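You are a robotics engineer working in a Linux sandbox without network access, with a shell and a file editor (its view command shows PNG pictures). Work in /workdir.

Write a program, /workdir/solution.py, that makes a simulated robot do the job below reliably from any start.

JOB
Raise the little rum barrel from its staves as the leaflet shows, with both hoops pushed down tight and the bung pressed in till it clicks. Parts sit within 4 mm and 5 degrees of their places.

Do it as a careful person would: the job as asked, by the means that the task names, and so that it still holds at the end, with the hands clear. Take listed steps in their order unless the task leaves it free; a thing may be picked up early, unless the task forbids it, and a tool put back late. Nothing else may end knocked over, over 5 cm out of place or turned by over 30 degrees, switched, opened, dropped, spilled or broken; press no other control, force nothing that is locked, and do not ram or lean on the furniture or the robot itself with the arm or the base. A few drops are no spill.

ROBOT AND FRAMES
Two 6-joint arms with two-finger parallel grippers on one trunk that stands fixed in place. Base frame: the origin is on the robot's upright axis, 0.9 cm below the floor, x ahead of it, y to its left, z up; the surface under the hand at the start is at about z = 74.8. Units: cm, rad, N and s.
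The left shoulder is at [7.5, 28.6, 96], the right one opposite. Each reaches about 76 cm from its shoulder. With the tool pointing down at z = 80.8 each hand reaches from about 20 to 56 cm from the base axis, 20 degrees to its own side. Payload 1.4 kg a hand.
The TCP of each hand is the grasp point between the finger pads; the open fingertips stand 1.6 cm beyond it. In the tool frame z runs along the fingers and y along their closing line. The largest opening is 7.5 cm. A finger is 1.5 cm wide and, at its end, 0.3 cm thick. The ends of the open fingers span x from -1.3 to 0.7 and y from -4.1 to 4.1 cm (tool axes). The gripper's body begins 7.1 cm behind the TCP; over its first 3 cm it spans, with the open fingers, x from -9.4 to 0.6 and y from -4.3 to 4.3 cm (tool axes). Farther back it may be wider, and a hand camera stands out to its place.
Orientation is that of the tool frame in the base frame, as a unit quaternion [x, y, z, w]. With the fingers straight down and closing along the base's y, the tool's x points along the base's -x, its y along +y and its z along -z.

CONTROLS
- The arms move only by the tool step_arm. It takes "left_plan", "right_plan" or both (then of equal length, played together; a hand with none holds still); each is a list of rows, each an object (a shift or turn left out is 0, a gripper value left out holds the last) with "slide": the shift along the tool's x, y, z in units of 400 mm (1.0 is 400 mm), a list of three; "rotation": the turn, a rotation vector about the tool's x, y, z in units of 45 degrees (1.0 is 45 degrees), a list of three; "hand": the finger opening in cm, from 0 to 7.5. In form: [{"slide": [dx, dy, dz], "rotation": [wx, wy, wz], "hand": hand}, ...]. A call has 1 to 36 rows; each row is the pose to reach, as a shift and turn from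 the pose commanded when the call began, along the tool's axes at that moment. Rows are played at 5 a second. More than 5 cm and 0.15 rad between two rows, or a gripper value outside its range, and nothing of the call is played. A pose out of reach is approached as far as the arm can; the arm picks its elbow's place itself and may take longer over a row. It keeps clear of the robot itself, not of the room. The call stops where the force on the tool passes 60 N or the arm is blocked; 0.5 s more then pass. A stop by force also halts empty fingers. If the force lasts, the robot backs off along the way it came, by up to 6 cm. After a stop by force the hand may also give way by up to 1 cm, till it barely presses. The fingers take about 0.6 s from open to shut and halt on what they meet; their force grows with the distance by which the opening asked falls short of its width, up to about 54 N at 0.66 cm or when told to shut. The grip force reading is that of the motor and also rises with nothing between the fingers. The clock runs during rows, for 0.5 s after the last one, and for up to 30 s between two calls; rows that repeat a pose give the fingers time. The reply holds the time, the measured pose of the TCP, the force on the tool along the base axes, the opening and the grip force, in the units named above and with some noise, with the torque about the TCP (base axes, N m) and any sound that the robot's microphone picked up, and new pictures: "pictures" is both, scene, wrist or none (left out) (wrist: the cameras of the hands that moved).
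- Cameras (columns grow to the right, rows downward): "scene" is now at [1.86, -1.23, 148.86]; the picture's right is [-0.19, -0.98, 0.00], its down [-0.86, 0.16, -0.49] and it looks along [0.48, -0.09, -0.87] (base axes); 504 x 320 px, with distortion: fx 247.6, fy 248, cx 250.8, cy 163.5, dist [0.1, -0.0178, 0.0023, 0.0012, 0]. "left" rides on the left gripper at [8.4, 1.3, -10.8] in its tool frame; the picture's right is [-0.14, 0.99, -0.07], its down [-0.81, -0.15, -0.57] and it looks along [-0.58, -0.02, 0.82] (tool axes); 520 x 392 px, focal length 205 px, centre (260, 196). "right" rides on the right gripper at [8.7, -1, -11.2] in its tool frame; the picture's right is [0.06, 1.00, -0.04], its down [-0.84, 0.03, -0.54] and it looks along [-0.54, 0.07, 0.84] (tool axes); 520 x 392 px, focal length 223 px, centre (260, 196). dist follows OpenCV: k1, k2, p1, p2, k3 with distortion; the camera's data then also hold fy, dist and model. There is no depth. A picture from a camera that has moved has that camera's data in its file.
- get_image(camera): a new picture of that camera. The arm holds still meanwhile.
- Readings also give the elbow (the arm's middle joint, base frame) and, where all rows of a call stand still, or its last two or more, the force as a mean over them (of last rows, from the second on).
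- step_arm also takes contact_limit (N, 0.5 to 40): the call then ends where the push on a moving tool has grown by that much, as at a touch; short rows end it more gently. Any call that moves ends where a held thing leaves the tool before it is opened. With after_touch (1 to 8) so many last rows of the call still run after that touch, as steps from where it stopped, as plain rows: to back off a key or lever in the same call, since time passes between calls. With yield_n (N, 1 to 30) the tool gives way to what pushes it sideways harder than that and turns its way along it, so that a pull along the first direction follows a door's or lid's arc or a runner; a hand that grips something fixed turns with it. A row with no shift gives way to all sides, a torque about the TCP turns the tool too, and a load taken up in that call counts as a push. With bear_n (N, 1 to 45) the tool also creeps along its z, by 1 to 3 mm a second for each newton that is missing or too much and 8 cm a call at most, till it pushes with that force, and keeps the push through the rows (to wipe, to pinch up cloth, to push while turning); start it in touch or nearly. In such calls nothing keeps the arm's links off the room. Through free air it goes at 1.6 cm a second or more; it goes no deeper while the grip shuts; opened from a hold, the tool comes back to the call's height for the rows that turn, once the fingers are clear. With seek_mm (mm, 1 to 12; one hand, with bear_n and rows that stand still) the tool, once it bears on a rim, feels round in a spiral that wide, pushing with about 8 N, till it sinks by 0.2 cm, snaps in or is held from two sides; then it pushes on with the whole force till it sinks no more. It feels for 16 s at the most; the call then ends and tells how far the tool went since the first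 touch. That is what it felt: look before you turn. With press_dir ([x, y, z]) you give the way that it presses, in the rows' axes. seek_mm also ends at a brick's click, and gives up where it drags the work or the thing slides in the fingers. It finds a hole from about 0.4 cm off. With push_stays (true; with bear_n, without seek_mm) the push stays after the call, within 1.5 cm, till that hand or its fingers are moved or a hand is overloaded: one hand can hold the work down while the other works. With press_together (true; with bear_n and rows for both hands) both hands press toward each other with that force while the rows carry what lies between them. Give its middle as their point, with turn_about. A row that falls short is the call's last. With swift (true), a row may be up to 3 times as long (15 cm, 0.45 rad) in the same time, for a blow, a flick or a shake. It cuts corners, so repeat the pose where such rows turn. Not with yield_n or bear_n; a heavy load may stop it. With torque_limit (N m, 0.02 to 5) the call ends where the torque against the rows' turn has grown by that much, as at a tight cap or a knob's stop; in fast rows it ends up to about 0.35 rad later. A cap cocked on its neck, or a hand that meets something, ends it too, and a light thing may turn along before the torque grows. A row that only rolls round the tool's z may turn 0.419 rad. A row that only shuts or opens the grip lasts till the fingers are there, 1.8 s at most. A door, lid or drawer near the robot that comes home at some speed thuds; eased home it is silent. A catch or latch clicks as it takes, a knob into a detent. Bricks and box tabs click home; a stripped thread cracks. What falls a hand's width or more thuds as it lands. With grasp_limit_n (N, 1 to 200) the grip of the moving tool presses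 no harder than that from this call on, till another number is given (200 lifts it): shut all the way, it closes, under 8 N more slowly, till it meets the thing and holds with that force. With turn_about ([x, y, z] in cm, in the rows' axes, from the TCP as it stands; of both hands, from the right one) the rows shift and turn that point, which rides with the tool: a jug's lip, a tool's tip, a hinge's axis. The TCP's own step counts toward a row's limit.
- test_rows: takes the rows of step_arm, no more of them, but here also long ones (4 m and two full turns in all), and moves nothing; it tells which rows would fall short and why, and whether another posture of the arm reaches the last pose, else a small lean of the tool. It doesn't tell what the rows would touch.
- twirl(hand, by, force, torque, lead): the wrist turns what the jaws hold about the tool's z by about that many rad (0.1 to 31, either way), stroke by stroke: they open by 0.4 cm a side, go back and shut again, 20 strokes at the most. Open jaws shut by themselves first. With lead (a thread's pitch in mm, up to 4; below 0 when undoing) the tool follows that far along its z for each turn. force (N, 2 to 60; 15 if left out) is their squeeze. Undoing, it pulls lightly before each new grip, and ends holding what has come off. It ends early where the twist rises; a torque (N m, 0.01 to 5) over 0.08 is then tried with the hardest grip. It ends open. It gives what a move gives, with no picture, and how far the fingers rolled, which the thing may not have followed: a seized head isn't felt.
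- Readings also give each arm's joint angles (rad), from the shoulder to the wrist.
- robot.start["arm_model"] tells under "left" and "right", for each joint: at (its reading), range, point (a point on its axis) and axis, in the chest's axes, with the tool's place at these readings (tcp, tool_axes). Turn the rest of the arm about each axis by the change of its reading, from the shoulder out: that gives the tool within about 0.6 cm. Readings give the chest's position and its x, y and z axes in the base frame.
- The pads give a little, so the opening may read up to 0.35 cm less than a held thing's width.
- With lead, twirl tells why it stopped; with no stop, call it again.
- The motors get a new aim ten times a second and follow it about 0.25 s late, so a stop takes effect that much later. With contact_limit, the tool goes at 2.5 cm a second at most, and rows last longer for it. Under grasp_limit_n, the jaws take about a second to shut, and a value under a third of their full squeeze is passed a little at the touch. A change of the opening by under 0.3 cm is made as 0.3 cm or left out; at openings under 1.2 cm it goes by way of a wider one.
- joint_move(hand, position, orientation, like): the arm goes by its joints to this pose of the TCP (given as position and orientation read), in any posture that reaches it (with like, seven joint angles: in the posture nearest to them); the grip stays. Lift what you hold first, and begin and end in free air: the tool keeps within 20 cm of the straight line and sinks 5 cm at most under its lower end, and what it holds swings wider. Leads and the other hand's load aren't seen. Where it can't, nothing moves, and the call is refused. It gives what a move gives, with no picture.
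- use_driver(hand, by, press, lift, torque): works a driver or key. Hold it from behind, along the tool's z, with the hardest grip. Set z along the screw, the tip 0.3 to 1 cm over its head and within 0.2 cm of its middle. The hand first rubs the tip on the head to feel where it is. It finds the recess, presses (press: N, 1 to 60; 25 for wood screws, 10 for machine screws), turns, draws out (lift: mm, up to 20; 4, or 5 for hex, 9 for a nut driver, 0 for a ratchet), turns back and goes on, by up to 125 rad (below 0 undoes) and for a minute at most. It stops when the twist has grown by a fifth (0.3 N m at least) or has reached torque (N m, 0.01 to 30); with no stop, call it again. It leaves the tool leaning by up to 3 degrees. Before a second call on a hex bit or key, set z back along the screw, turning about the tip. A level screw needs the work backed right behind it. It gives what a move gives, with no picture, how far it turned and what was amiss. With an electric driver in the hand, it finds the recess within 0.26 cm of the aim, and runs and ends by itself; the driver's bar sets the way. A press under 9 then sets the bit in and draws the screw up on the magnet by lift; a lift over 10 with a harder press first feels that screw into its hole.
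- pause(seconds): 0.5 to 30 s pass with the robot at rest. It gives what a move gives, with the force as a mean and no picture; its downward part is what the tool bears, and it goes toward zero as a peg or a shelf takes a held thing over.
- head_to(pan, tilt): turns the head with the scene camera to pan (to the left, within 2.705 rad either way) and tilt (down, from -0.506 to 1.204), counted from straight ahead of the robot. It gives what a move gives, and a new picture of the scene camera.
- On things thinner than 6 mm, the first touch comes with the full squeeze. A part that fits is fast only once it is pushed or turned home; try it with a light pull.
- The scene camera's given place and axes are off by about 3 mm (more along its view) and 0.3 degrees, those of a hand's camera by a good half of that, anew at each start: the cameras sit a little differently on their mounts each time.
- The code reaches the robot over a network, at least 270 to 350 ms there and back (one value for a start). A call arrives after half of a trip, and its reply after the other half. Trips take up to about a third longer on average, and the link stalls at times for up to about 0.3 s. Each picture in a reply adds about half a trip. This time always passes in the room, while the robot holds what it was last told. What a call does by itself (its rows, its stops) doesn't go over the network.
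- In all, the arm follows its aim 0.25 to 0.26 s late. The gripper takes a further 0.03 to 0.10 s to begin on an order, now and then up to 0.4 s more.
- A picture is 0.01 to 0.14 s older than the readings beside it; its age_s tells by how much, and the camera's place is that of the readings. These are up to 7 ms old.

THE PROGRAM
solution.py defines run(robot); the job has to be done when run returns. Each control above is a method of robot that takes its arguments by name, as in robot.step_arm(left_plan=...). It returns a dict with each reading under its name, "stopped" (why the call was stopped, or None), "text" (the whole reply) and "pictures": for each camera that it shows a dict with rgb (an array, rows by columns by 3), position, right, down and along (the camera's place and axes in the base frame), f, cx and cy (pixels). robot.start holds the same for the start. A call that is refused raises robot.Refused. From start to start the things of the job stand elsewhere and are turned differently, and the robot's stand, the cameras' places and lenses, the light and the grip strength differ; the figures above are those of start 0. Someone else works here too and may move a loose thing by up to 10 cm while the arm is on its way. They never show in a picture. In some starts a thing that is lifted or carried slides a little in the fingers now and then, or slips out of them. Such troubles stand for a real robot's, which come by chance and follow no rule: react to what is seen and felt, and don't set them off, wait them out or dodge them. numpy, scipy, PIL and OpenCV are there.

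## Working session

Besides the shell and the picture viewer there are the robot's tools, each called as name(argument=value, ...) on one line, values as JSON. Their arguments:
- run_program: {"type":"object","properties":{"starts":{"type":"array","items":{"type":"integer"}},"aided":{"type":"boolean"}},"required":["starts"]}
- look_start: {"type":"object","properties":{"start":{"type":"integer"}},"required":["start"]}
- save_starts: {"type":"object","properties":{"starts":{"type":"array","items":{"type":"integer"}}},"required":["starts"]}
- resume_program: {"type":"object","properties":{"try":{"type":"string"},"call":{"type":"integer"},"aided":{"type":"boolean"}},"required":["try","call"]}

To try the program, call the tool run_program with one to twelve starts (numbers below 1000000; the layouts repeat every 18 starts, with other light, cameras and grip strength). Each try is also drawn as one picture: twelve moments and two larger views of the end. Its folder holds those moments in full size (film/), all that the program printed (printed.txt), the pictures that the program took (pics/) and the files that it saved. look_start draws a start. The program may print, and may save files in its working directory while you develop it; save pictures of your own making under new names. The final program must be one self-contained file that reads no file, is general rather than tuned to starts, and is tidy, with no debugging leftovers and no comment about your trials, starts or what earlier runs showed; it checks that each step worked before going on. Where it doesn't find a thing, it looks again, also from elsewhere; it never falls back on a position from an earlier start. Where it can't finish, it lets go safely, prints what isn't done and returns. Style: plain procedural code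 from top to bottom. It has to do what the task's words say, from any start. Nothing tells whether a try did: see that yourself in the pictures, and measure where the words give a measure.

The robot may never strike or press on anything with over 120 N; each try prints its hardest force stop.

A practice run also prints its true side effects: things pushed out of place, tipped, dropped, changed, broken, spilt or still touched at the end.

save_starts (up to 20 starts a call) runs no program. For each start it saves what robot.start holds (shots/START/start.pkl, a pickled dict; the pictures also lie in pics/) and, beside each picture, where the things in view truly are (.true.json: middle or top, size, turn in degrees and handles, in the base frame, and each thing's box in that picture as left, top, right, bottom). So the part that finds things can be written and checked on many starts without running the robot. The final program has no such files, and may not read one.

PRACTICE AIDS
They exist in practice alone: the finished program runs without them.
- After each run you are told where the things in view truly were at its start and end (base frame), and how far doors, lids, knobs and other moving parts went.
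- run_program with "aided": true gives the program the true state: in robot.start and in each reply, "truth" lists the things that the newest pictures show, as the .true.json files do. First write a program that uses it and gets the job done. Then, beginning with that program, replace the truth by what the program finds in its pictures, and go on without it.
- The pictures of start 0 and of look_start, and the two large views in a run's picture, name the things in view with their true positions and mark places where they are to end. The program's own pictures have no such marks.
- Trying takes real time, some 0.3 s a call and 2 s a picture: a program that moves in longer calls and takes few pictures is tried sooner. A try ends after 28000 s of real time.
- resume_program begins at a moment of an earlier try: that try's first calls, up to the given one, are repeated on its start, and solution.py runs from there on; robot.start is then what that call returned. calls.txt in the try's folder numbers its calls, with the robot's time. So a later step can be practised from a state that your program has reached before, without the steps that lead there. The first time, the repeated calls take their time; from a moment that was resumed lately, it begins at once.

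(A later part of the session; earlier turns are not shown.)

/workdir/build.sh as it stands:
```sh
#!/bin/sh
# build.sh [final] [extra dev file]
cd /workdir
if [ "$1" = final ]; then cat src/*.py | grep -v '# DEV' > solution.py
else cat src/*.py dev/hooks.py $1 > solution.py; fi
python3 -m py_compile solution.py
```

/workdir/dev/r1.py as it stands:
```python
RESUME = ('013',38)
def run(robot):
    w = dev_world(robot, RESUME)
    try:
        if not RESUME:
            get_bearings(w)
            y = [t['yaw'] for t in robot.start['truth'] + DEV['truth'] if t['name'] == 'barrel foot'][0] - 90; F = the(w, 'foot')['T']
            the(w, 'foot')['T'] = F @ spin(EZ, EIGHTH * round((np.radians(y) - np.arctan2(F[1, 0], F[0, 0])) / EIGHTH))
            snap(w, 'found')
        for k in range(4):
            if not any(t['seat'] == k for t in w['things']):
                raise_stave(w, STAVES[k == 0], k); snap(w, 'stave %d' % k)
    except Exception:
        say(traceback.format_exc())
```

```bash
cd /workdir && cat src/6_finding.py; cat dev/mock.py dev/m1.py dev/t7.py dev/det.sh dev/ld.py dev/lk.py
```

```text
# ---------------------------------------------------------------- finding the things

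STAVES = ("oak stave", "tap stave")
KINDS = (["foot", "leaflet"] + ["stave block"] * 2 + ["head"] + ["oak stave"] * 8
         + ["bung block", "wide hoop", "small hoop", "bung"])
SYMMETRY = {"foot": 8, "head": 8, "bung block": 4, "stave block": 2, "wide hoop": 36, "small hoop": 36, "bung": 36}
END_FOR_END = spin(EX, np.pi)
CELL = 0.5
IN_SHADE = np.array([STEEL, WALNUT, FELT, FELT, FELT, WALNUT, FELT, PAPER])     # what each paint may look like there
LEVEL, ANY_WAY = np.array([0.01, 0.01, 0.15, 1.2, 1.2, 0.15]), np.array([0.2, 0.2, 0.15, 0.8, 0.8, 0.6])


def known(w, *but):
    return [thing for thing in w["things"] if thing["T"] is not None and not any(thing is other for other in but)]


def the(w, kind):
    return next(thing for thing in w["things"] if thing["kind"] == kind)


def skin(w, thing):
    return apply(thing["T"], w["size"] * SHAPES[thing["kind"]]["skin"])


def find_table(w, views):
    """Notes the table's tone in each camera, and for each cell of the plan how far inside the table's edge it is."""
    for hand, arm in w["arms"].items():
        seen = [plan_view(view, tones(view["smooth"]), w["table"], 1.0)[plan_view(view, bluish(view), w["table"], 1.0) > 0]
                for view in views if view["hand"] == hand]
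        arm["table tone"] = np.median(np.concatenate(seen), 0)
    bare = layer(views, [likeness(w, view)[TABLE] * view["clear"] for view in views], w["table"]) > 0.4
    _, patches, facts, _ = cv2.connectedComponentsWithStats(cv2.morphologyEx(bare.astype(np.uint8), cv2.MORPH_OPEN, np.ones((3, 3))))
    top = np.zeros(bare.shape, np.uint8)
    cv2.fillConvexPoly(top, cv2.convexHull(cv2.findNonZero(np.uint8((patches > 0) & (facts[patches, -1] > 300)))), 1)
    w["inside"] = CELL * (cv2.distanceTransform(top, cv2.DIST_L2, 5) - cv2.distanceTransform(1 - top, cv2.DIST_L2, 5))


def inside_table(w, points):
    return sample(w["inside"] + 99, (points[..., 1::-1] - AREA[0, ::-1]) / CELL) - 99


def layer(views, images, height):
    """The mean, from 0 to 1, of what the views' images show at each cell of the plan at this height."""
    total, count = sum(plan_view(view, cv2.merge([image, 255 * view["clear"]]), height, CELL).astype(np.float32)
                       for view, image in zip(views, images)).transpose(2, 0, 1)
    return total / (count + 100)


def painted(w, view, things):
    """The paint that each pixel of the view should show."""
    outlines, planes, paints = faces_in_view(w, view, things)
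    image = np.full(view["clear"].shape, TABLE, np.uint8)
    for face in np.argsort(dot(planes, rays(view, outlines.mean(1)))):
        cv2.fillConvexPoly(image, np.round(outlines[face]).astype(np.int32), int(paints[face]))
    return image


def unexplained(w, view, things, covered):
    """The view's likeness to each paint and, as a last layer, the pixels that these things don't account for.

    Where they may be covered, they account only for the pixels that have their colour."""
    like, paint = likeness(w, view), painted(w, view, things)
    done = paint != TABLE
    if covered:
        done &= (np.take_along_axis(like, np.minimum(paint, PAPER)[None], 0)[0] > 60) | (paint > PAPER)
    free = view["clear"] > cv2.morphologyEx(np.uint8(done), cv2.MORPH_CLOSE, np.ones((5, 5)))
    return np.r_[np.where(free, like, np.minimum(like, 70) * view["clear"]), free[None]]


def probes(w, kind, turn, count):
    """Points on the side of a thing that is up when it is turned so, with their normals, paints and weights."""
    shape = SHAPES[kind]
    normal, paint = shape["normal"][shape["skin face"]], shape["paint"][shape["skin face"]]
    usable = (paint < BRASS) & (True if turn is None else (normal @ turn[2] > 0.1) & (shape["skin"] @ turn[2] < 8.5))
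    paints = np.unique(paint[usable])
    picks = [w["dice"].choice(np.flatnonzero(usable & (paint == one)), count // len(paints)) for one in paints]
    weight = np.concatenate([np.full(len(pick), np.sqrt(np.sum(usable & (paint == one)))) for one, pick in zip(paints, picks)])
    picks = np.concatenate(picks)
    return w["size"] * shape["skin"][picks], normal[picks], paint[picks], weight / weight.sum()


def attitudes(kind):
    """The ways in which such a thing may lie: its turn, and how far above the table."""
    if kind in STAVES:
        return [(spin(EY, np.pi / 2 + pitch) @ spin(EZ, roll), lift) for roll in (0, -0.6, 0.6, -1.2, 1.2, -1.9, 1.9, np.pi)
                for pitch, lift in ((0, 0), (0, 1.5), (0, 3), (0.2, 0), (0.2, 1.5), (0.4, 0))]
    if kind.endswith("block"):
        return [(pose(), 0), (spin(EY, np.pi / 2), 0), (spin(EY, np.pi), 0)]
    return [(pose(), 0)]


def rough_places(w, views, images, kind, count):
    """The poses on the table at which the colours in all views agree best with such a thing."""
    paints = [paint for paint in np.unique(SHAPES[kind]["paint"]) if paint < BRASS]
    heights = np.arange(0, 8.5, 0.75)
    volume = np.pad([[layer(views, [image[paint] for image in images], w["table"] + height) for height in heights]
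                     for paint in paints], ((0, 0), (0, 0), (60, 60), (60, 60)))
    steps = np.array(volume.strides) // volume.itemsize
    likely = cv2.dilate(volume.max((0, 1))[60:-60, 60:-60], np.ones((27, 27) if kind in HOOPS else (7, 7))) > 0.4
    cells = np.argwhere(likely & (w["inside"] > (-6 if kind == "leaflet" else 0.5)))
    cells = cells[(cells % (1 if SYMMETRY.get(kind, 1) > 8 else 2) == 0).all(1)]
    best, poses = np.zeros(len(cells)), np.zeros((len(cells), 4, 4))
    for attitude, lift in attitudes(kind):
        body = apply(attitude, w["size"] * SHAPES[kind]["skin"])
        points, _, paint, weight = probes(w, kind, attitude[:3, :3], 120 if kind == "leaflet" else 36)
        points = apply(attitude, points)
        beside = np.repeat(points, 8, 0) + 2 * unit(w["dice"].normal(size=(8 * len(points), 3)) * [1, 1, 0])
        beside = w["dice"].choice(beside[cKDTree(body[:, :2]).query(beside[:, :2])[0] > 0.6], len(points) // 2)
        points, weight = np.r_[points, beside], np.r_[weight, np.full(len(beside), -0.6 / len(beside))]
        paint = np.searchsorted(paints, np.r_[paint, np.full(len(beside), paint[weight.argmax()])])
        for yaw in np.arange(0, 2 * np.pi / (SYMMETRY.get(kind, 1) if attitude[2, 2] ** 2 > 0.9 else 1) - 0.01, np.pi / 18):
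            T = shift(0, 0, lift - body[:, 2].min()) @ spin(EZ, yaw)
            x, y, z = np.round(apply(T, points) / [CELL, CELL, heights[1]]).astype(int).T
            score = volume.ravel()[((cells + 60) @ steps[2:])[:, None] + np.c_[paint, z.clip(0, len(heights) - 1), x, y] @ steps] @ weight.astype(np.float32)
            poses[score > best], best = T @ attitude, np.maximum(score, best)
    poses[:, :3, 3] += np.c_[AREA[0] + CELL * cells, np.full(len(cells), w["table"])]
    return list(poses[peaks(cells, best, 0.15, count)])


def peaks(cells, scores, least, count):
    chosen = []
    while len(chosen) < count and scores.max(initial=0) > least:
        chosen.append(scores.argmax())
        scores = scores * (norm(cells - cells[chosen[-1]]) * CELL > 3)
    return chosen


def standing_places(w, views, images):
    """Poses of staves that seem to stand on end."""
    wood = [image[[OAK, CHAR, WALNUT, FELT]].max(0) for image in images]
    tall = np.mean([cv2.dilate(layer(views, wood, w["table"] + height), np.ones((2, 2))) for height in (4, 7, 10, 13)], 0)
    cells, probe, places = np.argwhere(w["inside"] > 2), probes(w, "oak stave", None, 160), []
    for cell in cells[peaks(cells, (tall - 0.5 * cv2.blur(tall, (21, 21)))[w["inside"] > 2], 0.42, 3)]:
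        yaw, out, aside = grid(np.arange(0, 6.2, 0.3), [-0.3, 0.5, 1.3], [-1, 0, 1])
        poses = shift(*AREA[0] + CELL * cell, w["table"] + 8.2) @ spin(EZ, yaw) @ shift(out, aside)
        scores = colour_scores(w, views, images, "oak stave", poses, probe)
        places += [poses[scores.argmax()]] if scores.max() > 0.3 else []
    return places


def colour_scores(w, views, images, kind, poses, probe):
    """For each pose, from 0 to 1: how well the pictures show the thing's paints there, and other ones around it."""
    shape, turns = SHAPES[kind], poses[:, :3, :3].transpose(0, 2, 1)
    points, normals, paint, weight = probe
    rim = np.linspace(0, len(shape["edge"]) - 1, 100).astype(int)
    rim_normals = shape["normal"][shape["edge faces"][:, rim]]
    points = apply(poses, np.r_[points, w["size"] * shape["edge"][rim] + 0.5 * unit(rim_normals.sum(0))]).astype(np.float32)
    normals, rim_normals = (normals @ turns).astype(np.float32), (rim_normals[:, None] @ turns).astype(np.float32)
    paint = np.r_[paint, shape["paint"][shape["edge faces"][0, rim]]]
    shaded = np.where(np.pad(normals[..., 2] < 0.45, ((0, 0), (0, 100))), IN_SHADE[paint], paint)
    sums = np.array([[0], [0.05], [1], [2]]) + np.zeros(len(poses))
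    for view, image in zip(views, images):
        sight = points - view["T"][:3, 3].astype(np.float32)
        u, v = np.moveaxis(np.clip(pixels(view, sight @ view["T"][:3, :3].astype(np.float32)) + 0.5, 0,
                                   np.array(image.shape[:0:-1]) - 1).astype(int), -1, 0)
        like, clear = np.maximum(image[paint, v, u], image[shaded, v, u]) / np.float32(255), image[-1, v, u]
        shown = np.maximum(-dot(unit(sight[:, :-100]), normals), 0) * np.maximum(clear[:, :-100], 0.15)
        outline = np.not_equal(*(dot(rim_normals, sight[:, -100:]) < 0)) * clear[:, -100:]
        sums += [shown * np.where(clear, like, 0.3)[:, :-100] @ weight, shown @ weight, dot(outline, like[:, -100:]), outline.sum(1)]
    return sums[0] / sums[1] * (1 - 0.7 * sums[2] / sums[3])


def search_colours(w, views, images, thing, spread):
    """Moves a thing, by about this spread, to where its colours fit best. Gives that score."""
    probe = probes(w, thing["kind"], None, 160)
    middle, scatter = np.zeros(6), np.eye(6)
    for _ in range(8):
        tries = w["dice"].multivariate_normal(middle, scatter, 80)
        poses = pose(spin(tries[:, :3] * spread[:3])[:, :3, :3] @ thing["T"][:3, :3], thing["T"][:3, 3] + tries[:, 3:] * spread[3:])
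        scores = colour_scores(w, views, images, thing["kind"], poses, probe)
        good = tries[np.argsort(0.002 * dot(tries, tries) - scores)[:12]]
        middle, scatter = good.mean(0), 0.8 * (good - middle).T @ (good - middle) / len(good) + 0.1 * scatter
    thing["T"] = nudged(thing["T"], middle * spread)
    return scores.max()


def views_of(views, point, count):
    """The numbers of the views that show this place best."""
    around = point + 4 * np.transpose(grid([-1, 0, 1], [-1, 0, 1], [0]))
    merit = np.array([sample(view["clear"], pixels(view, apply(inverse(view["T"]), around))).mean()
                      / norm(view["T"][:3, 3] - point) for view in views])
    return [k for k in np.argsort(-merit)[:count] if merit[k] >= 0.3 * merit.max()]


def overlap(w, thing, other):
    """The share of a thing's skin that lies on the other's."""
    return np.mean(cKDTree(skin(w, other)).query(skin(w, thing)[::5], distance_upper_bound=0.5)[0] < 0.5)


def try_place(w, views, images, kind, T, others, spread):
    """Fits such a thing from this rough pose on. Its merit tells how well colours and edges bear it out."""
    guess = {"kind": kind, "T": T}
    chosen = views_of(views, T[:3, 3], 7)
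    views, images = [views[k] for k in chosen], [images[k] for k in chosen]
    guess["colour"] = search_colours(w, views, images, guess, spread)
    others = [other for other in others if norm(other["T"][:3, 3] - T[:3, 3]) < 25]
    guess["support"] = settle(w, views, guess, others, (16, 10, 5) if kind == "leaflet" else (8, 5, 3, 2), spread)
    guess["merit"] = (guess["colour"] + 2 * guess["support"]) / 3 + 0.2 * (kind == "leaflet")
    return guess


def find_things(w, views, kinds=KINDS):
    """Looks in these views for all things whose place is not known."""
    for kind in dict.fromkeys(kinds):
        lost = [thing for thing in w["things"] if thing["T"] is None and thing["kind"].replace("tap", "oak") == kind]
        if not lost:
            continue
        images = [unexplained(w, view, known(w), kind != "bung") for view in views]
        places = rough_places(w, views, images, kind, len(lost) + 3)
        if kind in STAVES:
            places += standing_places(w, views, images)
        if kind == "leaflet":
            places = [T @ pose(np.eye(3) * scale / w["size"]) for T in places[:2] for scale in (1.0, 1.05, 1.1)]
        places += [thing["was"] @ shift(*step * (EZ if kind in STAVES else EY)) for thing in lost if "was" in thing
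                   for step in (0, -2.5, 2.5)]
        guesses = []
        for T in places:
            if kind == "leaflet" or sum(guess["merit"] > 0.72 for guess in guesses) < len(lost):
                guess = try_place(w, views, images, kind, T, known(w), ANY_WAY if kind in STAVES else LEVEL)
                twins = [other for other in guesses + known(w) if overlap(w, guess, other) > 0.3]
                if all(guess["merit"] > twin.get("merit", np.inf) for twin in twins):
                    guesses = [other for other in guesses if not any(other is twin for twin in twins)] + [guess]
        guesses.sort(key=lambda guess: -guess["merit"])
        w["dbg"].append((kind, [(g["colour"], g["support"], g.get("margin", 0)) for g in guesses]))  # DEV
        for thing, guess in zip(lost, guesses):
            if guess["merit"] > 0.5:
                thing["T"] = guess["T"]
                forget(w, thing["terms"], [0.02] * 3 + [0.3] * 3)


def check_ends(w, views, thing):
    """Turns the belief about a stave end for end if it fits better so. Tells by how much the better way fits better."""
    views = [views[k] for k in views_of(views, thing["T"][:3, 3], 7)]
    others = [other for other in known(w, thing) if norm(other["T"][:3, 3] - thing["T"][:3, 3]) < 25]
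    ways = [{"kind": thing["kind"], "T": thing["T"] @ turn} for turn in (pose(), END_FOR_END)]
    same, turned = (settle(w, views, way, others, (4, 2, 2), ANY_WAY / 3) for way in ways)
    if turned > same:
        put(w, thing, ways[1]["T"], ANY_WAY / 6)
    return abs(same - turned)


def put(w, thing, T, spread):
    """Believes the thing to be at this pose, give or take the spread."""
    thing["T"], hand = T, holder(w, thing)
    forget(w, thing["terms"], spread)
    if hand:
        w["arms"][hand]["grip"] = inverse(tool(w, hand)) @ T


def lose(thing):
    thing["was"], thing["T"], thing["seat"] = thing["T"], None, None


def find_tap(w, views):
    """Among the loose staves, marks the one on which the views show the glints of the tap."""
    staves = [thing for thing in known(w) if thing["kind"] in STAVES and thing["seat"] is None]
    ways = [(thing, thing["T"] @ turn) for thing in staves for turn in (pose(), END_FOR_END)]
    points = np.concatenate([apply(T, w["size"] * TAP_POINTS) for _, T in ways])
    total, count = 0.0, 0.7
    for view in views:
        behind, like = painted(w, view, known(w)), likeness(w, view) / np.float32(255)
        plain = view["clear"] * (cv2.morphologyEx(behind, cv2.MORPH_GRADIENT, np.ones((5, 5))) == 0)
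        glints = np.minimum(2.5 * cv2.morphologyEx(tones(view["smooth"])[..., 0], cv2.MORPH_GRADIENT, np.ones((5, 5))), 1)
        glints *= np.minimum(1.5 * like[[OAK, WALNUT, PINE]].max(0), 1)
        ahead = apply(inverse(view["T"]), points)
        spots = pixels(view, ahead)
        depth, paint = first_hits(view, faces_in_view(w, view, known(w)), spots)
        shown = sample(plain, spots) * ((depth > ahead[:, 2]) | (paint == BRASS)) * 30 / norm(ahead)
        total, count = total + shown * sample(glints, spots), count + shown
    sunk = (points[:, 2] < w["table"] - 0.5) & (inside_table(w, points) > 0)
    scores = (total / count - sunk).reshape(len(ways), -1).mean(1)
    w["dbg"].append(("tap", [np.sort(scores)[:-4:-1]]))  # DEV
    if scores.max() > 0.2:
        thing, T = ways[scores.argmax()]
        thing["kind"] = "tap stave"
        put(w, thing, T, ANY_WAY / 4)


def first_sight(w, views):
    """Finds the table, then the size that the parts come in, from the staves, and then everything."""
    find_table(w, views)
    find_things(w, views, ["oak stave"])
    forget(w, [SIZE_TERM], 0.05)
    fit_world(w, views, (8, 6, 4, 3), PLAY / 3, 45)
    for round_number in range(3):
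        for thing in known(w):
            if round_number == 0 or (thing["support"] < (0.55 if thing["kind"] in HOOPS else 0.73) and thing["kind"] != "leaflet"):
                lose(thing)
        if len(known(w)) < len(KINDS):
            find_things(w, views)
            fit_world(w, views, (4, 2), PLAY, 60)
    for thing in known(w):
        if thing["kind"] in STAVES:
            check_ends(w, views, thing)
    find_tap(w, views)
exec(open('/workdir/dev/ld.py').read())
# kinematic stand-in: the arms go exactly where they are aimed, looks confirm everything
class Mock:
    class Refused(Exception): pass
    def __init__(s,w): s.w=w; s.rows=0; s.calls=0
    def reply(s,h,q,op=None):
        r=dict(stopped=None,text='',pictures={}); s.calls+=1
        for k,a in s.w['arms'].items():
            T=tool_pose(k,q if k==h else a['read']); r[k+'_position']=T[:3,3]; r[k+'_orientation']=Rotation.from_matrix(T[:3,:3]).as_quat()
            r[k+'_opening']=op if k==h and op is not None else a['opening']; r[k+'_wrist_force']=[0,0,0]
        return r
    def step_arm(s,left_plan=None,right_plan=None,**k):
        h='left' if left_plan else 'right'; rows=left_plan or right_plan; s.rows+=len(rows); op=rows[0].get('hand')
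        return s.reply(h,s.w['arms'][h].get('aim',s.w['arms'][h]['read']),s.width if op==0 else op)
    def joint_move(s,hand,position,orientation): return s.reply(hand,joints_for(hand,pose(Rotation.from_quat(orientation).as_matrix(),position)))
def look(w,*hands,**k):
    w['robot'].pics=getattr(w['robot'],'pics',0)+len(hands)
    for t in w['things']: t['shown'],t['support']=100,.9
    return []
_close=close_on
def close_on(w,hand,thing,grips,number):
    w['robot'].width=grips['width'][number]; _close(w,hand,thing,grips,number); w['robot'].width=0
def dev_reply(*a): pass
_say=say
def say(*a):
    if not a[0].startswith((' ','SNAP','seated')) and VERB: _say(*a)
VERB=True
def mock_world(s):
    w,V,th=pickle.load(open(f'/tmp/det{s}.pkl','rb')); w['robot']=Mock(w)
    for h,a in w['arms'].items(): a.update(pull=np.zeros(6),read=PARKED.copy(),command=tool_pose(h,PARKED),adrift=False)
    return w,th
exec(open('/workdir/dev/mock.py').read())
VERB=sys.argv[1]=='v'
for s in map(int,sys.argv[2:]):
    w,th=mock_world(s); t=time.time()
    y=[t['yaw'] for t in th if t['name']=='barrel foot'][0]-90; F=the(w,'foot')['T']
    first=int(round((np.radians(y)-np.arctan2(F[1,0],F[0,0]))/EIGHTH)); out=[]
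    for k in range(8):
        try: raise_stave(w,STAVES[k==0],(first+k)%8); out.append('ok')
        except (RuntimeError,IndexError) as e:
            out.append(str(e))
            for h,a in w['arms'].items():
                if a['held']: a['held']['T']=F@stave_seat(w,first+k); a['held']['seat']=k; a['held']=None
                a.update(read=PARKED.copy(),aim=PARKED.copy(),command=tool_pose(h,PARKED))
    print(s,'%.0fs'%(time.time()-t),w['robot'].calls,w['robot'].rows,out)
exec(open('/workdir/dev/ld.py').read())
import os
def getcal(s):
    f=f'/tmp/cal{s}.pkl'
    if not os.path.exists(f):
        w,V,th=load(glob.glob(f'/workdir/runs/01[01]_start{s}')[0].split('/')[-1]); calibrate(w,V); pickle.dump((w,V,th),open(f,'wb'))
    return pickle.load(open(f,'rb'))
def check(w,th):
    K=[t for t in known(w) if t['kind']!='leaflet']; out=[]
    def mid(t):
        q=SHAPES[t['kind']]['quads'].reshape(-1,3); return apply(t['T'],w['size']*(q.min(0)+q.max(0))/2)
    L=([t for t in th if t['name']=='leaflet']+th)[0]; P=np.array([mid(t) for t in K]); P0=P.copy(); th=[t for t in th if t['name']!='leaflet']; Q=np.array([t['centre'] for t in th])
    same=np.array([[KIND.get(t['name'],t['name']).replace('tap','oak')==k['kind'].replace('tap','oak') for k in K] for t in th])
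    for lim in (4,1.2,.6,.6):
        D=norm(Q[:,None]-P)+99*~same; j=D.argmin(1); ok=D.min(1)<lim
        R=Rotation.align_vectors(Q[ok]-Q[ok].mean(0),P[j[ok]]-P[j[ok]].mean(0))[0]; P=R.apply(P-P[j[ok]].mean(0))+Q[ok].mean(0)
    l=the(w,'leaflet')['T']; k=norm(P0-l[:3,3]).argmin(); out.append('%s'%np.round(apply(inverse(shift(*L['centre'])@spin(EZ,np.radians(L['yaw']+90))),l[:3,3]+P[k]-P0[k])[:2]+[L['size'][1]/2,0],1))
    for t,d,k in zip(th,D.min(1),j):
        if d>.6: out.append('%s@%s t%d d%.1f'%(t['name'],t['centre'],t['tilt'],d))
        elif t['name'].endswith('stave'):
            y=K[k]['T'][:3,1]; a=(np.degrees(np.arctan2(y[1],y[0]))-t['yaw']+180)%360-180; tl=np.degrees(np.arccos(K[k]['T'][2,2]))
            if (abs(a)>20 and abs(y[2])<.7) or abs(tl-t['tilt'])>2.5 or K[k]['kind']!=t['name']: out.append('FLIP? %s@%s %d t%d/%d'%(t['name'],t['centre'],a,tl,t['tilt']))
    return out
if __name__=='__main__':
  for s in map(int,sys.argv[2:]):
    w,V,th=getcal(s); t=time.time(); w['dbg']=[]; first_sight(w,V)
    print(s,'%.0fs'%(time.time()-t),'size %.3f'%(w['size']*16.4/[t['size'][0] for t in th if t['name']=='barrel foot'][0]),check(w,th))
    if sys.argv[1]=='v': print('   ',' | '.join(k[:7]+' '+' '.join('%d/%d'%(100*g[0],100*g[1])+('/%d'%(100*g[2]) if g[2] else '') for g in G) for k,G in w['dbg']))
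    if sys.argv[1]=='s': print('    ',' '.join('%d'%(100*t['support']) for t in w['things']),'tap',w['dbg'][-1][1][0])
    for v in V: v.pop('like')
    pickle.dump((w,V,th),open(f'/tmp/det{s}.pkl','wb'))
cd /workdir; python3 dev/t7.py $1 0 1 2 3 4 5 6 7 8 > /tmp/a.txt 2>&1 & python3 dev/t7.py $1 9 10 11 12 13 14 15 16 17 >/tmp/b.txt 2>&1; wait; cat /tmp/a.txt /tmp/b.txt
import glob,pickle,sys,time,types
for _f in sorted(glob.glob('/workdir/src/*.py'))+['/workdir/dev/hooks.py']: exec(compile(open(_f).read(),_f,'exec'))
np.set_printoptions(precision=2,suppress=True,linewidth=170)
def load(D):
    st,log=pickle.load(open(f'/workdir/runs/{D}/log.pkl','rb'))
    w=new_world(types.SimpleNamespace(start=st)); views=[]; th={}
    for l in log:
        note_readings(w,l['r'])
        if l['r'].get('pictures'):
            views.append(new_view(w,l['h'],l['r']['pictures'][l['h']]))
            for t in l['r']['truth']: th[t['name'],tuple(t['centre'])]=t
    return w,views,list(th.values())
SS=[0,1,2,5,8,9,11,12,13,14,16,17]
def overlay(w,view,things,sc=3,crop=None,reach=2):
    im=cv2.resize(view['rgb'][...,::-1],None,fx=sc,fy=sc,interpolation=cv2.INTER_CUBIC); F=faces_in_view(w,view,things)
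    for t in things:
        m=edge_matches(w,view,F,t,reach)
        if m:
            ok=(m['quality']*(abs(m['offset'])<1)).max(1)>.15
            for p,o in zip(m['spots'],ok): cv2.circle(im,tuple(np.round(((p+.5)*sc-.5)*4).astype(int)),4,(0,255,0) if o else (255,0,255),-1,cv2.LINE_8,2)
    if crop is not None:
        c=pixels(view,apply(inverse(view['T']),crop[0]))*sc; im=cv2.getRectSubPix(im,crop[1],tuple(np.round(c)+.5))
    return im
def sheet(ims,cols,name='/workdir/pics/m.png'):
    h=max(i.shape[0] for i in ims);w_=max(i.shape[1] for i in ims)
    M=np.zeros((h*((len(ims)+cols-1)//cols),w_*cols,3),np.uint8)
    for k,i in enumerate(ims): M[h*(k//cols):h*(k//cols)+i.shape[0],w_*(k%cols):w_*(k%cols)+i.shape[1]]=i
    cv2.imwrite(name,M)
KIND={'barrel foot':'foot','barrel head':'head','barrel bung':'bung'}
def from_truth(w,t):
    k=KIND.get(t['name'],t['name']); c=np.array(t['centre']); y=np.radians(t['yaw']); s=w['size']
    if k=='leaflet': return []
    if k.endswith('stave'):
        return [dict(kind=k,T=shift(*c)@spin(EZ,y+np.pi/2+f)@spin(EY,np.pi/2)@spin(EZ,r)@shift(0.6*s-(1.75*s if k[0]=='t' else 0))) for f in (0,np.pi) for r in ([0] if k[0]=='o' else [np.pi])]
    if k in ('foot','head','bung','wide hoop','small hoop'): c[2]=t['foot_top_z'][0]
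    return [dict(kind=k,T=shift(*c)@spin(EZ,y))]
# lk.py run cols scale call[l|r][:x0,y0,x1,y1] ...
exec(open('/workdir/dev/ld.py').read())
def load_look(D,n):
    d=pickle.load(open(f'{D}/looks/{n}.pkl','rb')); w=dict(d,dice=np.random.default_rng(0),dbg=[]); w['doubt']=w['doubt'].astype(float); V=[]
    for v in d['views']:
        calls=[int(l.split()[0]) for l in open(D+'/calls.txt') if 'get_image' in l]; F=sorted(glob.glob(D+'/pics/*.png'),key=lambda f:int(f.split('/')[-1].split('_')[0]))
        rgb=cv2.imread(F[calls.index(v['call'])-len(calls)])[...,::-1]
        V.append(new_view(w,v['hand'],dict(rgb=rgb,f=v['f'],cx=v['centre'][0]+.5,cy=v['centre'][1]+.5))|v)
    return w,V
def rundir(s): 
    a=s.split('_'); return sorted(glob.glob('/workdir/runs/%03d_*%s'%(int(a[0]),'start'+a[1] if len(a)>1 else '')))[0]
if __name__=='__main__':
    D=rundir(sys.argv[1]); ims=[]; sc=float(sys.argv[3])
    for a in sys.argv[4:]:
        a,_,crop=a.partition(':'); n=int(a.rstrip('lr-')); w,V=load_look(D,n)
        for v in V:
            if a.rstrip('-')[-1] in 'lr' and v['hand'][0]!=a.rstrip('-')[-1]: continue
            im=dev_overlay(w,v,sc) if a[-1]!='-' else cv2.resize(v['rgb'][...,::-1],None,fx=sc,fy=sc,interpolation=cv2.INTER_CUBIC)
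            if crop: c=[int(sc*int(x)) for x in crop.split(',')]; im=im[c[1]:c[3],c[0]:c[2]].copy()
            cv2.putText(im,str(n)+v['hand'][0],(3,14),0,.5,(0,255,255)); ims.append(im)
    sheet(ims,int(sys.argv[2]))
```

View /workdir/start0/pics/000_scene.png

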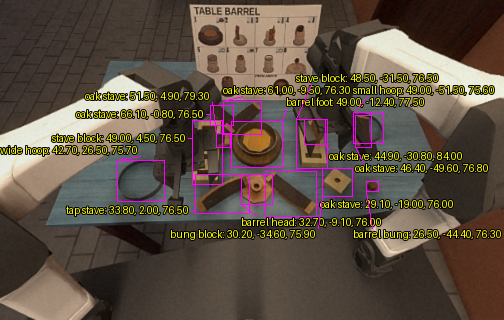

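```bash
cd /workdir && ls /tmp/*.pkl | head -50; ls runs | tail -12; ls runs/014_start15; tail -30 runs/014_start15/printed.txt
```

```text
/tmp/c7.pkl
/tmp/c7b.pkl
/tmp/c7c.pkl
/tmp/c7d.pkl
/tmp/cal0.pkl
/tmp/cal1.pkl
/tmp/cal10.pkl
/tmp/cal11.pkl
/tmp/cal12.pkl
/tmp/cal13.pkl
/tmp/cal14.pkl
/tmp/cal15.pkl
/tmp/cal16.pkl
/tmp/cal17.pkl
/tmp/cal2.pkl
/tmp/cal3.pkl
/tmp/cal4.pkl
/tmp/cal5.pkl
/tmp/cal6.pkl
/tmp/cal7.pkl
/tmp/cal8.pkl
/tmp/cal9.pkl
/tmp/cams14b.pkl
/tmp/cams15.pkl
/tmp/cams15b.pkl
/tmp/cams2b.pkl
/tmp/col.pkl
/tmp/det0.pkl
/tmp/det1.pkl
/tmp/det10.pkl
/tmp/det11.pkl
/tmp/det12.pkl
/tmp/det13.pkl
/tmp/det14.pkl
/tmp/det15.pkl
/tmp/det16.pkl
/tmp/det17.pkl
/tmp/det2.pkl
/tmp/det3.pkl
/tmp/det4.pkl
/tmp/det5.pkl
/tmp/det6.pkl
/tmp/det7.pkl
/tmp/det8.pkl
/tmp/det9.pkl
011_start3
011_start4
011_start6
011_start7
012_start16
013_start15
014_start15
015_start15
016_start14
016_start2
017_start14
017_start2
calls.txt
film
film.png
log.txt
looks
pics
printed.txt
snap116.pkl
snap128.pkl
snap145.pkl
snap150.pkl
snap191.pkl
snap200.pkl
snap219.pkl
snap225.pkl
snap269.pkl
snap281.pkl
snap297.pkl
snap303.pkl
snap341.pkl
snap49.pkl
snap66.pkl
snap72.pkl
solution.py
```

```bash
cd /workdir && sed -i "s/^RESUME = .*/RESUME = None/; s/for k in range(4)/for k in range(8)/" dev/r1.py && ./build.sh dev/r1.py && grep -E 'seated|SNAP|take|pass' runs/014_start15/log.txt | cut -c1-200; sed -n '/SNAP insert/,/seated/p' runs/014_start15/log.txt | head -50 | cut -c1-170
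```

```text
38 take tap stave [26.18 28.21 76.45] left costs [2.83  inf] grip [-0.08 -0.11  0.94] [-0.01  0.98  0.2 ] 3.44
49 SNAP held real 34 s, clock 57, cpu 1, size 0.994
49 pass left [ 0.75  0.77  1.69 -1.    0.68 -0.53] [-1.03  0.56  6.59] [ 0.18 -0.5  -0.85]
66 SNAP held real 64 s, clock 87, cpu 3, size 0.995
72 SNAP insert real 86 s, clock 112, cpu 3, size 0.995
115 seated [-0.14  1.66  0.54  0.2   0.05  0.01]
116 SNAP stave 0 real 130 s, clock 152, cpu 5, size 0.995
116 take oak stave [ 61.5  -27.71  76.66] right costs [ inf  inf  inf  inf 4.54 4.84  inf 3.05 2.4   inf  inf  inf 3.06  inf] grip [-0.15  0.   -3.45] [-0.88 -0.    0.48] 6.81
128 SNAP held real 149 s, clock 178, cpu 7, size 0.994
128 pass right [-0.01  0.17  2.19  0.23  0.63 -1.04] [-1.04 -0.56  6.6 ] [ 0.18  0.5  -0.85]
145 SNAP held real 181 s, clock 209, cpu 9, size 0.994
150 SNAP insert real 198 s, clock 226, cpu 9, size 0.994
190 seated [0.12 1.73 0.21 0.19 0.01 0.  ]
191 SNAP stave 1 real 242 s, clock 264, cpu 12, size 0.994
191 take oak stave [ 31.23 -41.34  74.72] right costs [ inf  inf  inf 3.21 3.66  inf 2.99  inf 5.65  inf 3.39 6.  ] grip [-1.08  0.   -5.24] [1. 0. 0.] 6.81
200 SNAP held real 254 s, clock 278, cpu 13, size 0.994
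200 pass right [ 0.39  0.23  1.85  1.    1.   -1.75] [-1.05 -0.51  6.66] [ 0.19  0.39 -0.9 ]
219 SNAP held real 290 s, clock 308, cpu 16, size 0.994
225 SNAP insert real 314 s, clock 329, cpu 17, size 0.994
268 seated [ 0.17  1.82  0.14  0.25  0.04 -0.08]
269 SNAP stave 2 real 365 s, clock 371, cpu 19, size 0.994
269 take oak stave [52.62 27.15 74.66] left costs [ inf  inf 3.01 5.12  inf  inf 6.84  inf 5.47 5.83] grip [-1.08  0.   -5.24] [1. 0. 0.] 6.80
281 SNAP held real 383 s, clock 394, cpu 21, size 0.994
281 pass left [ 0.11  0.43  1.69  0.81  1.25 -1.37] [-1.05 -0.51  6.66] [ 0.19  0.39 -0.9 ]
297 SNAP held real 410 s, clock 418, cpu 22, size 0.994
303 SNAP insert real 429 s, clock 439, cpu 22, size 0.994
340 seated [ 0.33  1.84  0.03  0.19  0.01 -0.03]
341 SNAP stave 3 real 469 s, clock 476, cpu 25, size 0.994
72 SNAP insert real 86 s, clock 112, cpu 3, size 0.995
73      . r [36.87  0.35 94.22] op 1.50 F [-3 -2  0] e [-3  5 -3  5 -4  2]
75     look lr *tap  83/169 oak  99/119 foot 85/478 head 95/56 stav 93/208
75   steer right miss 0.28 [ 0.19  0.11 -0.17] [-0.1  -0.56 -0.05]
76      . r [36.78  0.43 94.1 ] op 1.50 F [-2 -3 -1] e [ 3  7 -4  9  4 -1]
78     look lr *tap  84/169 oak  99/120 foot 87/478 head 96/57 stav 93/207
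78   steer right miss 0.46 [ 0.23  0.29 -0.25] [ 0.64 -0.22  0.15]
79      . r [36.95  0.59 94.37] op 1.50 F [ 2  0 -1] e [-2  2 -5  1 -1 -3]
81     look lr *tap  85/168 oak  99/122 foot 87/465 head 95/56 stav 93/205
81   steer right miss 0.07 [ 0.03 -0.06  0.01] [0.07 0.06 0.15]
82      . r [37.49  0.34 94.11] op 1.50 F [-5 -2  0] e [ 2 -6  7  1  0 -9]
84     look lr *tap  85/168 oak  99/127 foot 87/471 head 95/56 stav 93/206
84   steer right miss 0.18 [0.12 0.01 0.12] [-0.25  0.24  0.41]
85      . r [37.71  0.47 93.94] op 1.50 F [-2 -2  0] e [ 0  8 -8  5 -1  1]
87     look lr *tap  84/167 oak  99/128 foot 88/473 head 95/56 stav 93/203
87   steer right miss 0.13 [ 0.07 -0.05 -0.09] [ 0.06 -0.22  0.08]
88      . r [37.85  0.41 93.9 ] op 1.50 F [4 2 0] e [-3  5 -3 -4 -2 -3]
90     look lr *tap  81/147 oak  98/129 foot 87/480 head 95/55 stav 93/205
90   steer right miss 0.21 [-0.14 -0.04 -0.15] [-0.04 -0.02 -0.18]
91      . r [37.68  0.16 94.  ] op 1.50 F [4 2 1] e [ 0 -4  5  2  8 -2]
93     look lr *tap  85/167 oak  98/129 foot 87/483 head 95/56 stav 92/204
93   steer right miss 0.40 [-0.12  0.38 -0.03] [ 0.48  0.19 -0.17]
94      . r [37.85  0.43 92.49] op 1.50 F [-2 -1  1] e [ 1  1 -3  1 -2 -7]
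96     look lr *tap  86/157 oak  99/133 foot 87/487 head 95/58 stav 93/208
96   steer right miss 0.19 [-0.02 -0.15  0.1 ] [-0.58  0.07  0.35]
97      . r [37.89  0.25 92.43] op 1.50 F [-5 -4  0] e [ 3 -4  4 -2  7  5]
99     look lr *tap  86/156 oak  97/141 foot 87/500 head 95/62 stav 94/207
99   steer right miss 0.26 [-0.13  0.21  0.  ] [ 0.21  0.22 -0.35]
100      . r [37.81  0.33 92.36] op 1.50 F [0 0 0] e [-1  3 -2  6 -3 -7]
102     look lr *tap  86/156 oak  98/135 foot 87/495 head 95/62 stav 94/208
102   steer right miss 0.12 [ 0.05  0.08 -0.07] [ 0.02 -0.21  0.06]
103      . r [37.95  0.42 92.44] op 1.50 F [-2 -2  1] e [ 0  3 -5  0  2  7]
105     look lr *tap  83/136 oak  98/136 foot 86/493 head 95/57 stav 94/207
105   steer right miss 0.09 [-0.06 -0.05 -0.01] [ 0.06 -0.08 -0.34]
106      . r [38.    0.39 91.43] op 1.50 F [0 0 0] e [ 2  2 -5  6  6 -3]
108     look lr *tap  87/155 oak  95/146 foot 86/499 head 93/67 stav 94/206
108   steer right miss 0.06 [ 0.05 -0.01  0.01] [0.11 0.25 0.3 ]
109      . r [38.27  0.22 90.73] op 1.50 F [-1  0  1] e [-1 -6  3  2 -2 -7]
111     look lr *tap  88/129 oak  94/152 foot 86/517 head 89/70 stav 94/203
111   steer right miss 0.23 [-0.06  0.06  0.21] [-0.05  0.26  0.1 ]
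112      . r [38.4   0.28 90.76] op 2.19 F [-1  0  2] e [-2 -6  3 -5 -2 -4]
113      . r [38.67 -1.67 94.  ] op 2.19 F [-1  0 -2] e [ 3  0  8 -9  0  4]
115     look lr oak  94/152 tap  88/188 foot 87/525 head 92/74 stav 93/112
115 seated [-0.14  1.66  0.54  0.2   0.05  0.01]
150 SNAP insert real 198 s, clock 226, cpu 9, size 0.994
151      . l [37.7  -3.7  94.75] op 1.50 F [ 4 -4  2] e [-1  0 -9  9  3  4]
153     look lr *oak  84/129 tap  86/124 foot 90/379 oak  91/37 head 94/53
153   steer left miss 0.16 [-0.07 -0.07  0.13] [-0.07  0.18  0.07]
154      . l [38.14 -3.4  94.2 ] op 1.50 F [-3  2  0] e [ 3 -1  1  0 -2  1]
156     look lr *oak  83/117 tap  81/136 foot 89/385 oak  92/37 head 94/53
```

run_program(starts=[15], aided=true)

```text
start 15: the program ran to its end; ended at 429 s after 309 calls; force stops 0; side effects: none; picture: runs/018_start15/film.png
truly, at the start (base frame, cm): barrel foot middle [41.9, -1.6, 77.1], turned -103.0 degrees; tap stave middle [26.6, 26.9, 76.1], turned 136.0 degrees; oak stave middle [58.6, 0.5, 75.7], turned 178.0 degrees; oak stave middle [24.4, 10.5, 75.7], turned 77.0 degrees; oak stave middle [52.4, 25.6, 75.7], turned 76.0 degrees; oak stave middle [48.6, -28.1, 75.7], turned -57.0 degrees; oak stave middle [28.5, -41.9, 75.7], turned 41.0 degrees; oak stave middle [28.8, -12.8, 75.7], turned -95.0 degrees; oak stave middle [59.1, -29.3, 76.5], turned -152.0 degrees; wide hoop middle [47.8, -40.3, 75.4], turned -76.0 degrees; small hoop middle [42.5, 43.4, 75.3], turned 172.0 degrees; barrel head middle [27.3, -2.0, 75.7], turned -84.0 degrees; barrel bung middle [21.9, -15.8, 75.9], turned -93.0 degrees; bung block middle [35.4, -35.9, 75.6], turned -67.0 degrees; stave block middle [41.5, 20.3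, 76.1], turned -111.0 degrees; stave block middle [45.1, -19.2, 76.1], turned -45.0 degrees
truly, at the end (base frame, cm): barrel foot middle [41.9, -1.6, 77.1], turned -103.0 degrees; tap stave middle [34.9, 0.1, 84.6], turned -104.0 degrees; oak stave middle [58.6, 0.5, 75.7], turned 178.0 degrees; oak stave middle [24.4, 10.5, 75.7], turned 77.0 degrees; oak stave middle [58.4, 29.5, 75.7], turned 75.0 degrees; oak stave middle [48.6, -28.1, 75.7], turned -57.0 degrees; oak stave middle [40.6, -7.0, 84.7], turned -14.0 degrees; oak stave middle [28.8, -12.8, 75.7], turned -95.0 degrees; oak stave middle [37.2, -4.4, 84.7], turned -60.0 degrees; wide hoop middle [47.8, -40.3, 75.4], turned -76.0 degrees; small hoop middle [42.5, 43.4, 75.3], turned 172.0 degrees; barrel head middle [27.3, -2.0, 75.7], turned -84.0 degrees; barrel bung middle [21.9, -15.8, 75.9], turned -93.0 degrees; stave block middle [41.5, 20.3, 76.1], turned -111.0 degrees; bung block middle [35.4, -35.9, 75.6], turned -67.0 degrees; stave block middle [45.1, -19.2, 76.1], turned -45.0 degrees
```

```bash
cd /workdir && grep -E 'seated|SNAP st|take|pass' runs/018_start15/log.txt | cut -c1-200; tail -52 runs/018_start15/log.txt | cut -c1-170
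```

```text
38 take tap stave [25.67 27.55 76.64] left costs [2.82  inf] grip [-0.08 -0.11  0.94] [-0.01  0.98  0.2 ] 3.44
49 pass left [ 0.1   0.35  1.98  0.22  0.62 -1.18] [-1.05  0.51  6.65] [ 0.19 -0.39 -0.9 ]
125 seated [0.03 1.76 0.52 0.23 0.03 0.01]
126 SNAP stave 0 real 163 s, clock 168, cpu 27, size 0.992
126 take oak stave [ 59.24 -29.34  76.99] right costs [ inf  inf  inf  inf 4.56 6.43  inf 3.18  inf 2.33  inf  inf 3.03  inf] grip [-0.15  0.   -3.44] [-0.88 -0.    0.48] 6.80
138 pass right [ 0.62  0.86  1.26  0.35  0.58 -0.76] [-1.05 -0.51  6.65] [ 0.19  0.39 -0.9 ]
212 seated [-0.01  1.71  0.02  0.17 -0.05  0.  ]
213 SNAP stave 1 real 281 s, clock 289, cpu 34, size 0.993
213 take oak stave [ 28.67 -42.04  74.93] right costs [ inf  inf  inf 3.32 5.23  inf 3.14 6.95  inf  inf 3.27 6.04] grip [-1.08  0.   -5.23] [1. 0. 0.] 6.80
226 pass right [ 0.72  0.97  0.82  1.08  0.92 -1.81] [-1.06 -0.45  6.71] [ 0.2   0.28 -0.94]
305 seated [-0.3   0.99 -0.13  0.22 -0.03 -0.05]
306 SNAP stave 2 real 406 s, clock 417, cpu 42, size 0.993
306 take oak stave [52.23 25.7  75.04] left costs [ inf  inf 3.16 6.11  inf 6.66  inf  inf  inf 5.9 ] grip [-1.28  0.   -5.17] [1. 0. 0.] 6.80
    take(w, hand, thing, grips, number, opening)
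  File "solution.py", line 1458, in take
278      . l [40.04 -6.93 94.23] op 1.50 F [ 7 -7  1] e [-1  2  6  0  0  1]
280     look lr *oak  90/78 tap  75/108 oak  86/139 foot 91/415 head 89/66
280   steer left miss 0.50 [-0.18 -0.13 -0.42] [-0.39  0.34  0.31]
281      . l [40.06 -6.85 92.43] op 1.50 F [ 4 -5  1] e [ 1  9  2 -1  4 -1]
283     look lr *oak  77/72 tap  78/107 oak  78/134 foot 91/394 head 89/66
283   steer left miss 0.50 [-0.1  -0.13 -0.46] [-0.09  0.51 -0.19]
284      . l [40.12 -6.8  92.49] op 1.50 F [-3  2 -2] e [ 1  5  6 -2  4  1]
286     look lr *oak  81/69 tap  78/107 oak  82/138 foot 91/397 head 89/66
286   steer left miss 0.44 [-0.17 -0.06 -0.39] [0.05 0.43 0.08]
287      . l [40.14 -6.77 92.61] op 1.50 F [-4  3 -1] e [ 1 -2 14 -7  4  1]
289     look lr *oak  85/68 tap  80/108 oak  82/137 foot 91/397 head 89/66
289   steer left miss 0.34 [-0.17 -0.06 -0.29] [-0.02  0.31  0.16]
290      . l [40.1  -6.83 92.74] op 1.50 F [-4  3 -2] e [ 1 -1  8 -3 -1 -2]
292     look lr *oak  82/69 tap  80/108 oak  81/134 foot 91/398 head 89/66
292   steer left miss 0.24 [-0.08 -0.15 -0.16] [-0.35  0.21 -0.1 ]
293      . l [40.23 -6.65 91.38] op 1.50 F [ 5 -4  1] e [  2  17 -12   7   6   1]
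295     look lr *oak  83/67 tap  79/107 oak  80/133 foot 91/385 head 89/66
295   steer left miss 0.57 [-0.13 -0.04 -0.54] [-0.35  0.55  0.23]
296      . l [40.21 -6.62 91.35] op 1.50 F [ 4 -4  0] e [ 1 10  4 -5  3 -1]
298     look lr *oak  82/67 tap  80/107 oak  82/132 foot 91/383 head 88/66
298   steer left miss 0.60 [-0.13 -0.06 -0.56] [-0.33  0.58  0.09]
299      . l [40.16 -6.36 91.24] op 1.50 F [ 6 -5  3] e [ 1 -7  5 -1  0 -2]
301     look lr *oak  74/70 tap  86/107 oak  84/126 foot 91/385 head 89/66
301   steer left miss 0.22 [ 0.09 -0.08  0.18] [-0.12 -0.41 -0.12]
302      . l [40.16 -6.35 91.22] op 2.19 F [ 0 -1  0] e [ 0 -5  3  1 -2 -2]
303      . l [39.28 -5.18 94.67] op 2.19 F [ 2 -2 -2] e [0 6 0 2 2 1]
305     look lr tap  87/105 oak  78/137 foot 91/444 oak  77/100 head 90/66
305 seated [-0.3   0.99 -0.13  0.22 -0.03 -0.05]
306      . l [ 32.72  42.88 106.45] op 2.19 F [2 0 2] e [ 1 -1 -2  0  1 -2]
306 SNAP stave 2 real 406 s, clock 417, cpu 42, size 0.993
306 placing [0.74 0.64]
306 take oak stave [52.23 25.7  75.04] left costs [ inf  inf 3.16 6.11  inf 6.66  inf  inf  inf 5.9 ] grip [-1.28  0.   -5.17] [1. 0. 0.] 6.80
307      . r [ 32.66 -42.89 106.4 ] op 6.66 F [ 0  2 -3] e [-2 -3  2 -2 -4 -4]
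308      . l [47.29 26.82 81.38] op 6.84 F [-5  0  1] e [ 0 -3  6 -5 -6 -1]
309     look l stav 97/61 oak  10/114 smal 73/102 foot 87/92 oak  97/40
309 Traceback (most recent call last):
  File "solution.py", line 1715, in run
    raise_stave(w, STAVES[k == 0], k); snap(w, 'stave %d' % k)
    ~~~~~~~~~~~^^^^^^^^^^^^^^^^^^^^^^
  File "solution.py", line 1626, in raise_stave
    hand, _ = fetch(w, loose, foot["T"] @ stave_seat(w, slot)[None])
              ~~~~~^^^^^^^^^^^^^^^^^^^^^^^^^^^^^^^^^^^^^^^^^^^^^^^^^
  File "solution.py", line 1571, in fetch
    take(w, hand, thing, grips, number, opening)
    ~~~~^^^^^^^^^^^^^^^^^^^^^^^^^^^^^^^^^^^^^^^^
  File "solution.py", line 1458, in take
    confirm(w, thing)
    ~~~~~~~^^^^^^^^^^
  File "solution.py", line 1431, in confirm
    raise RuntimeError("the %s is not where it was thought to be" % thing["kind"])
RuntimeError: the oak stave is not where it was thought to be
```

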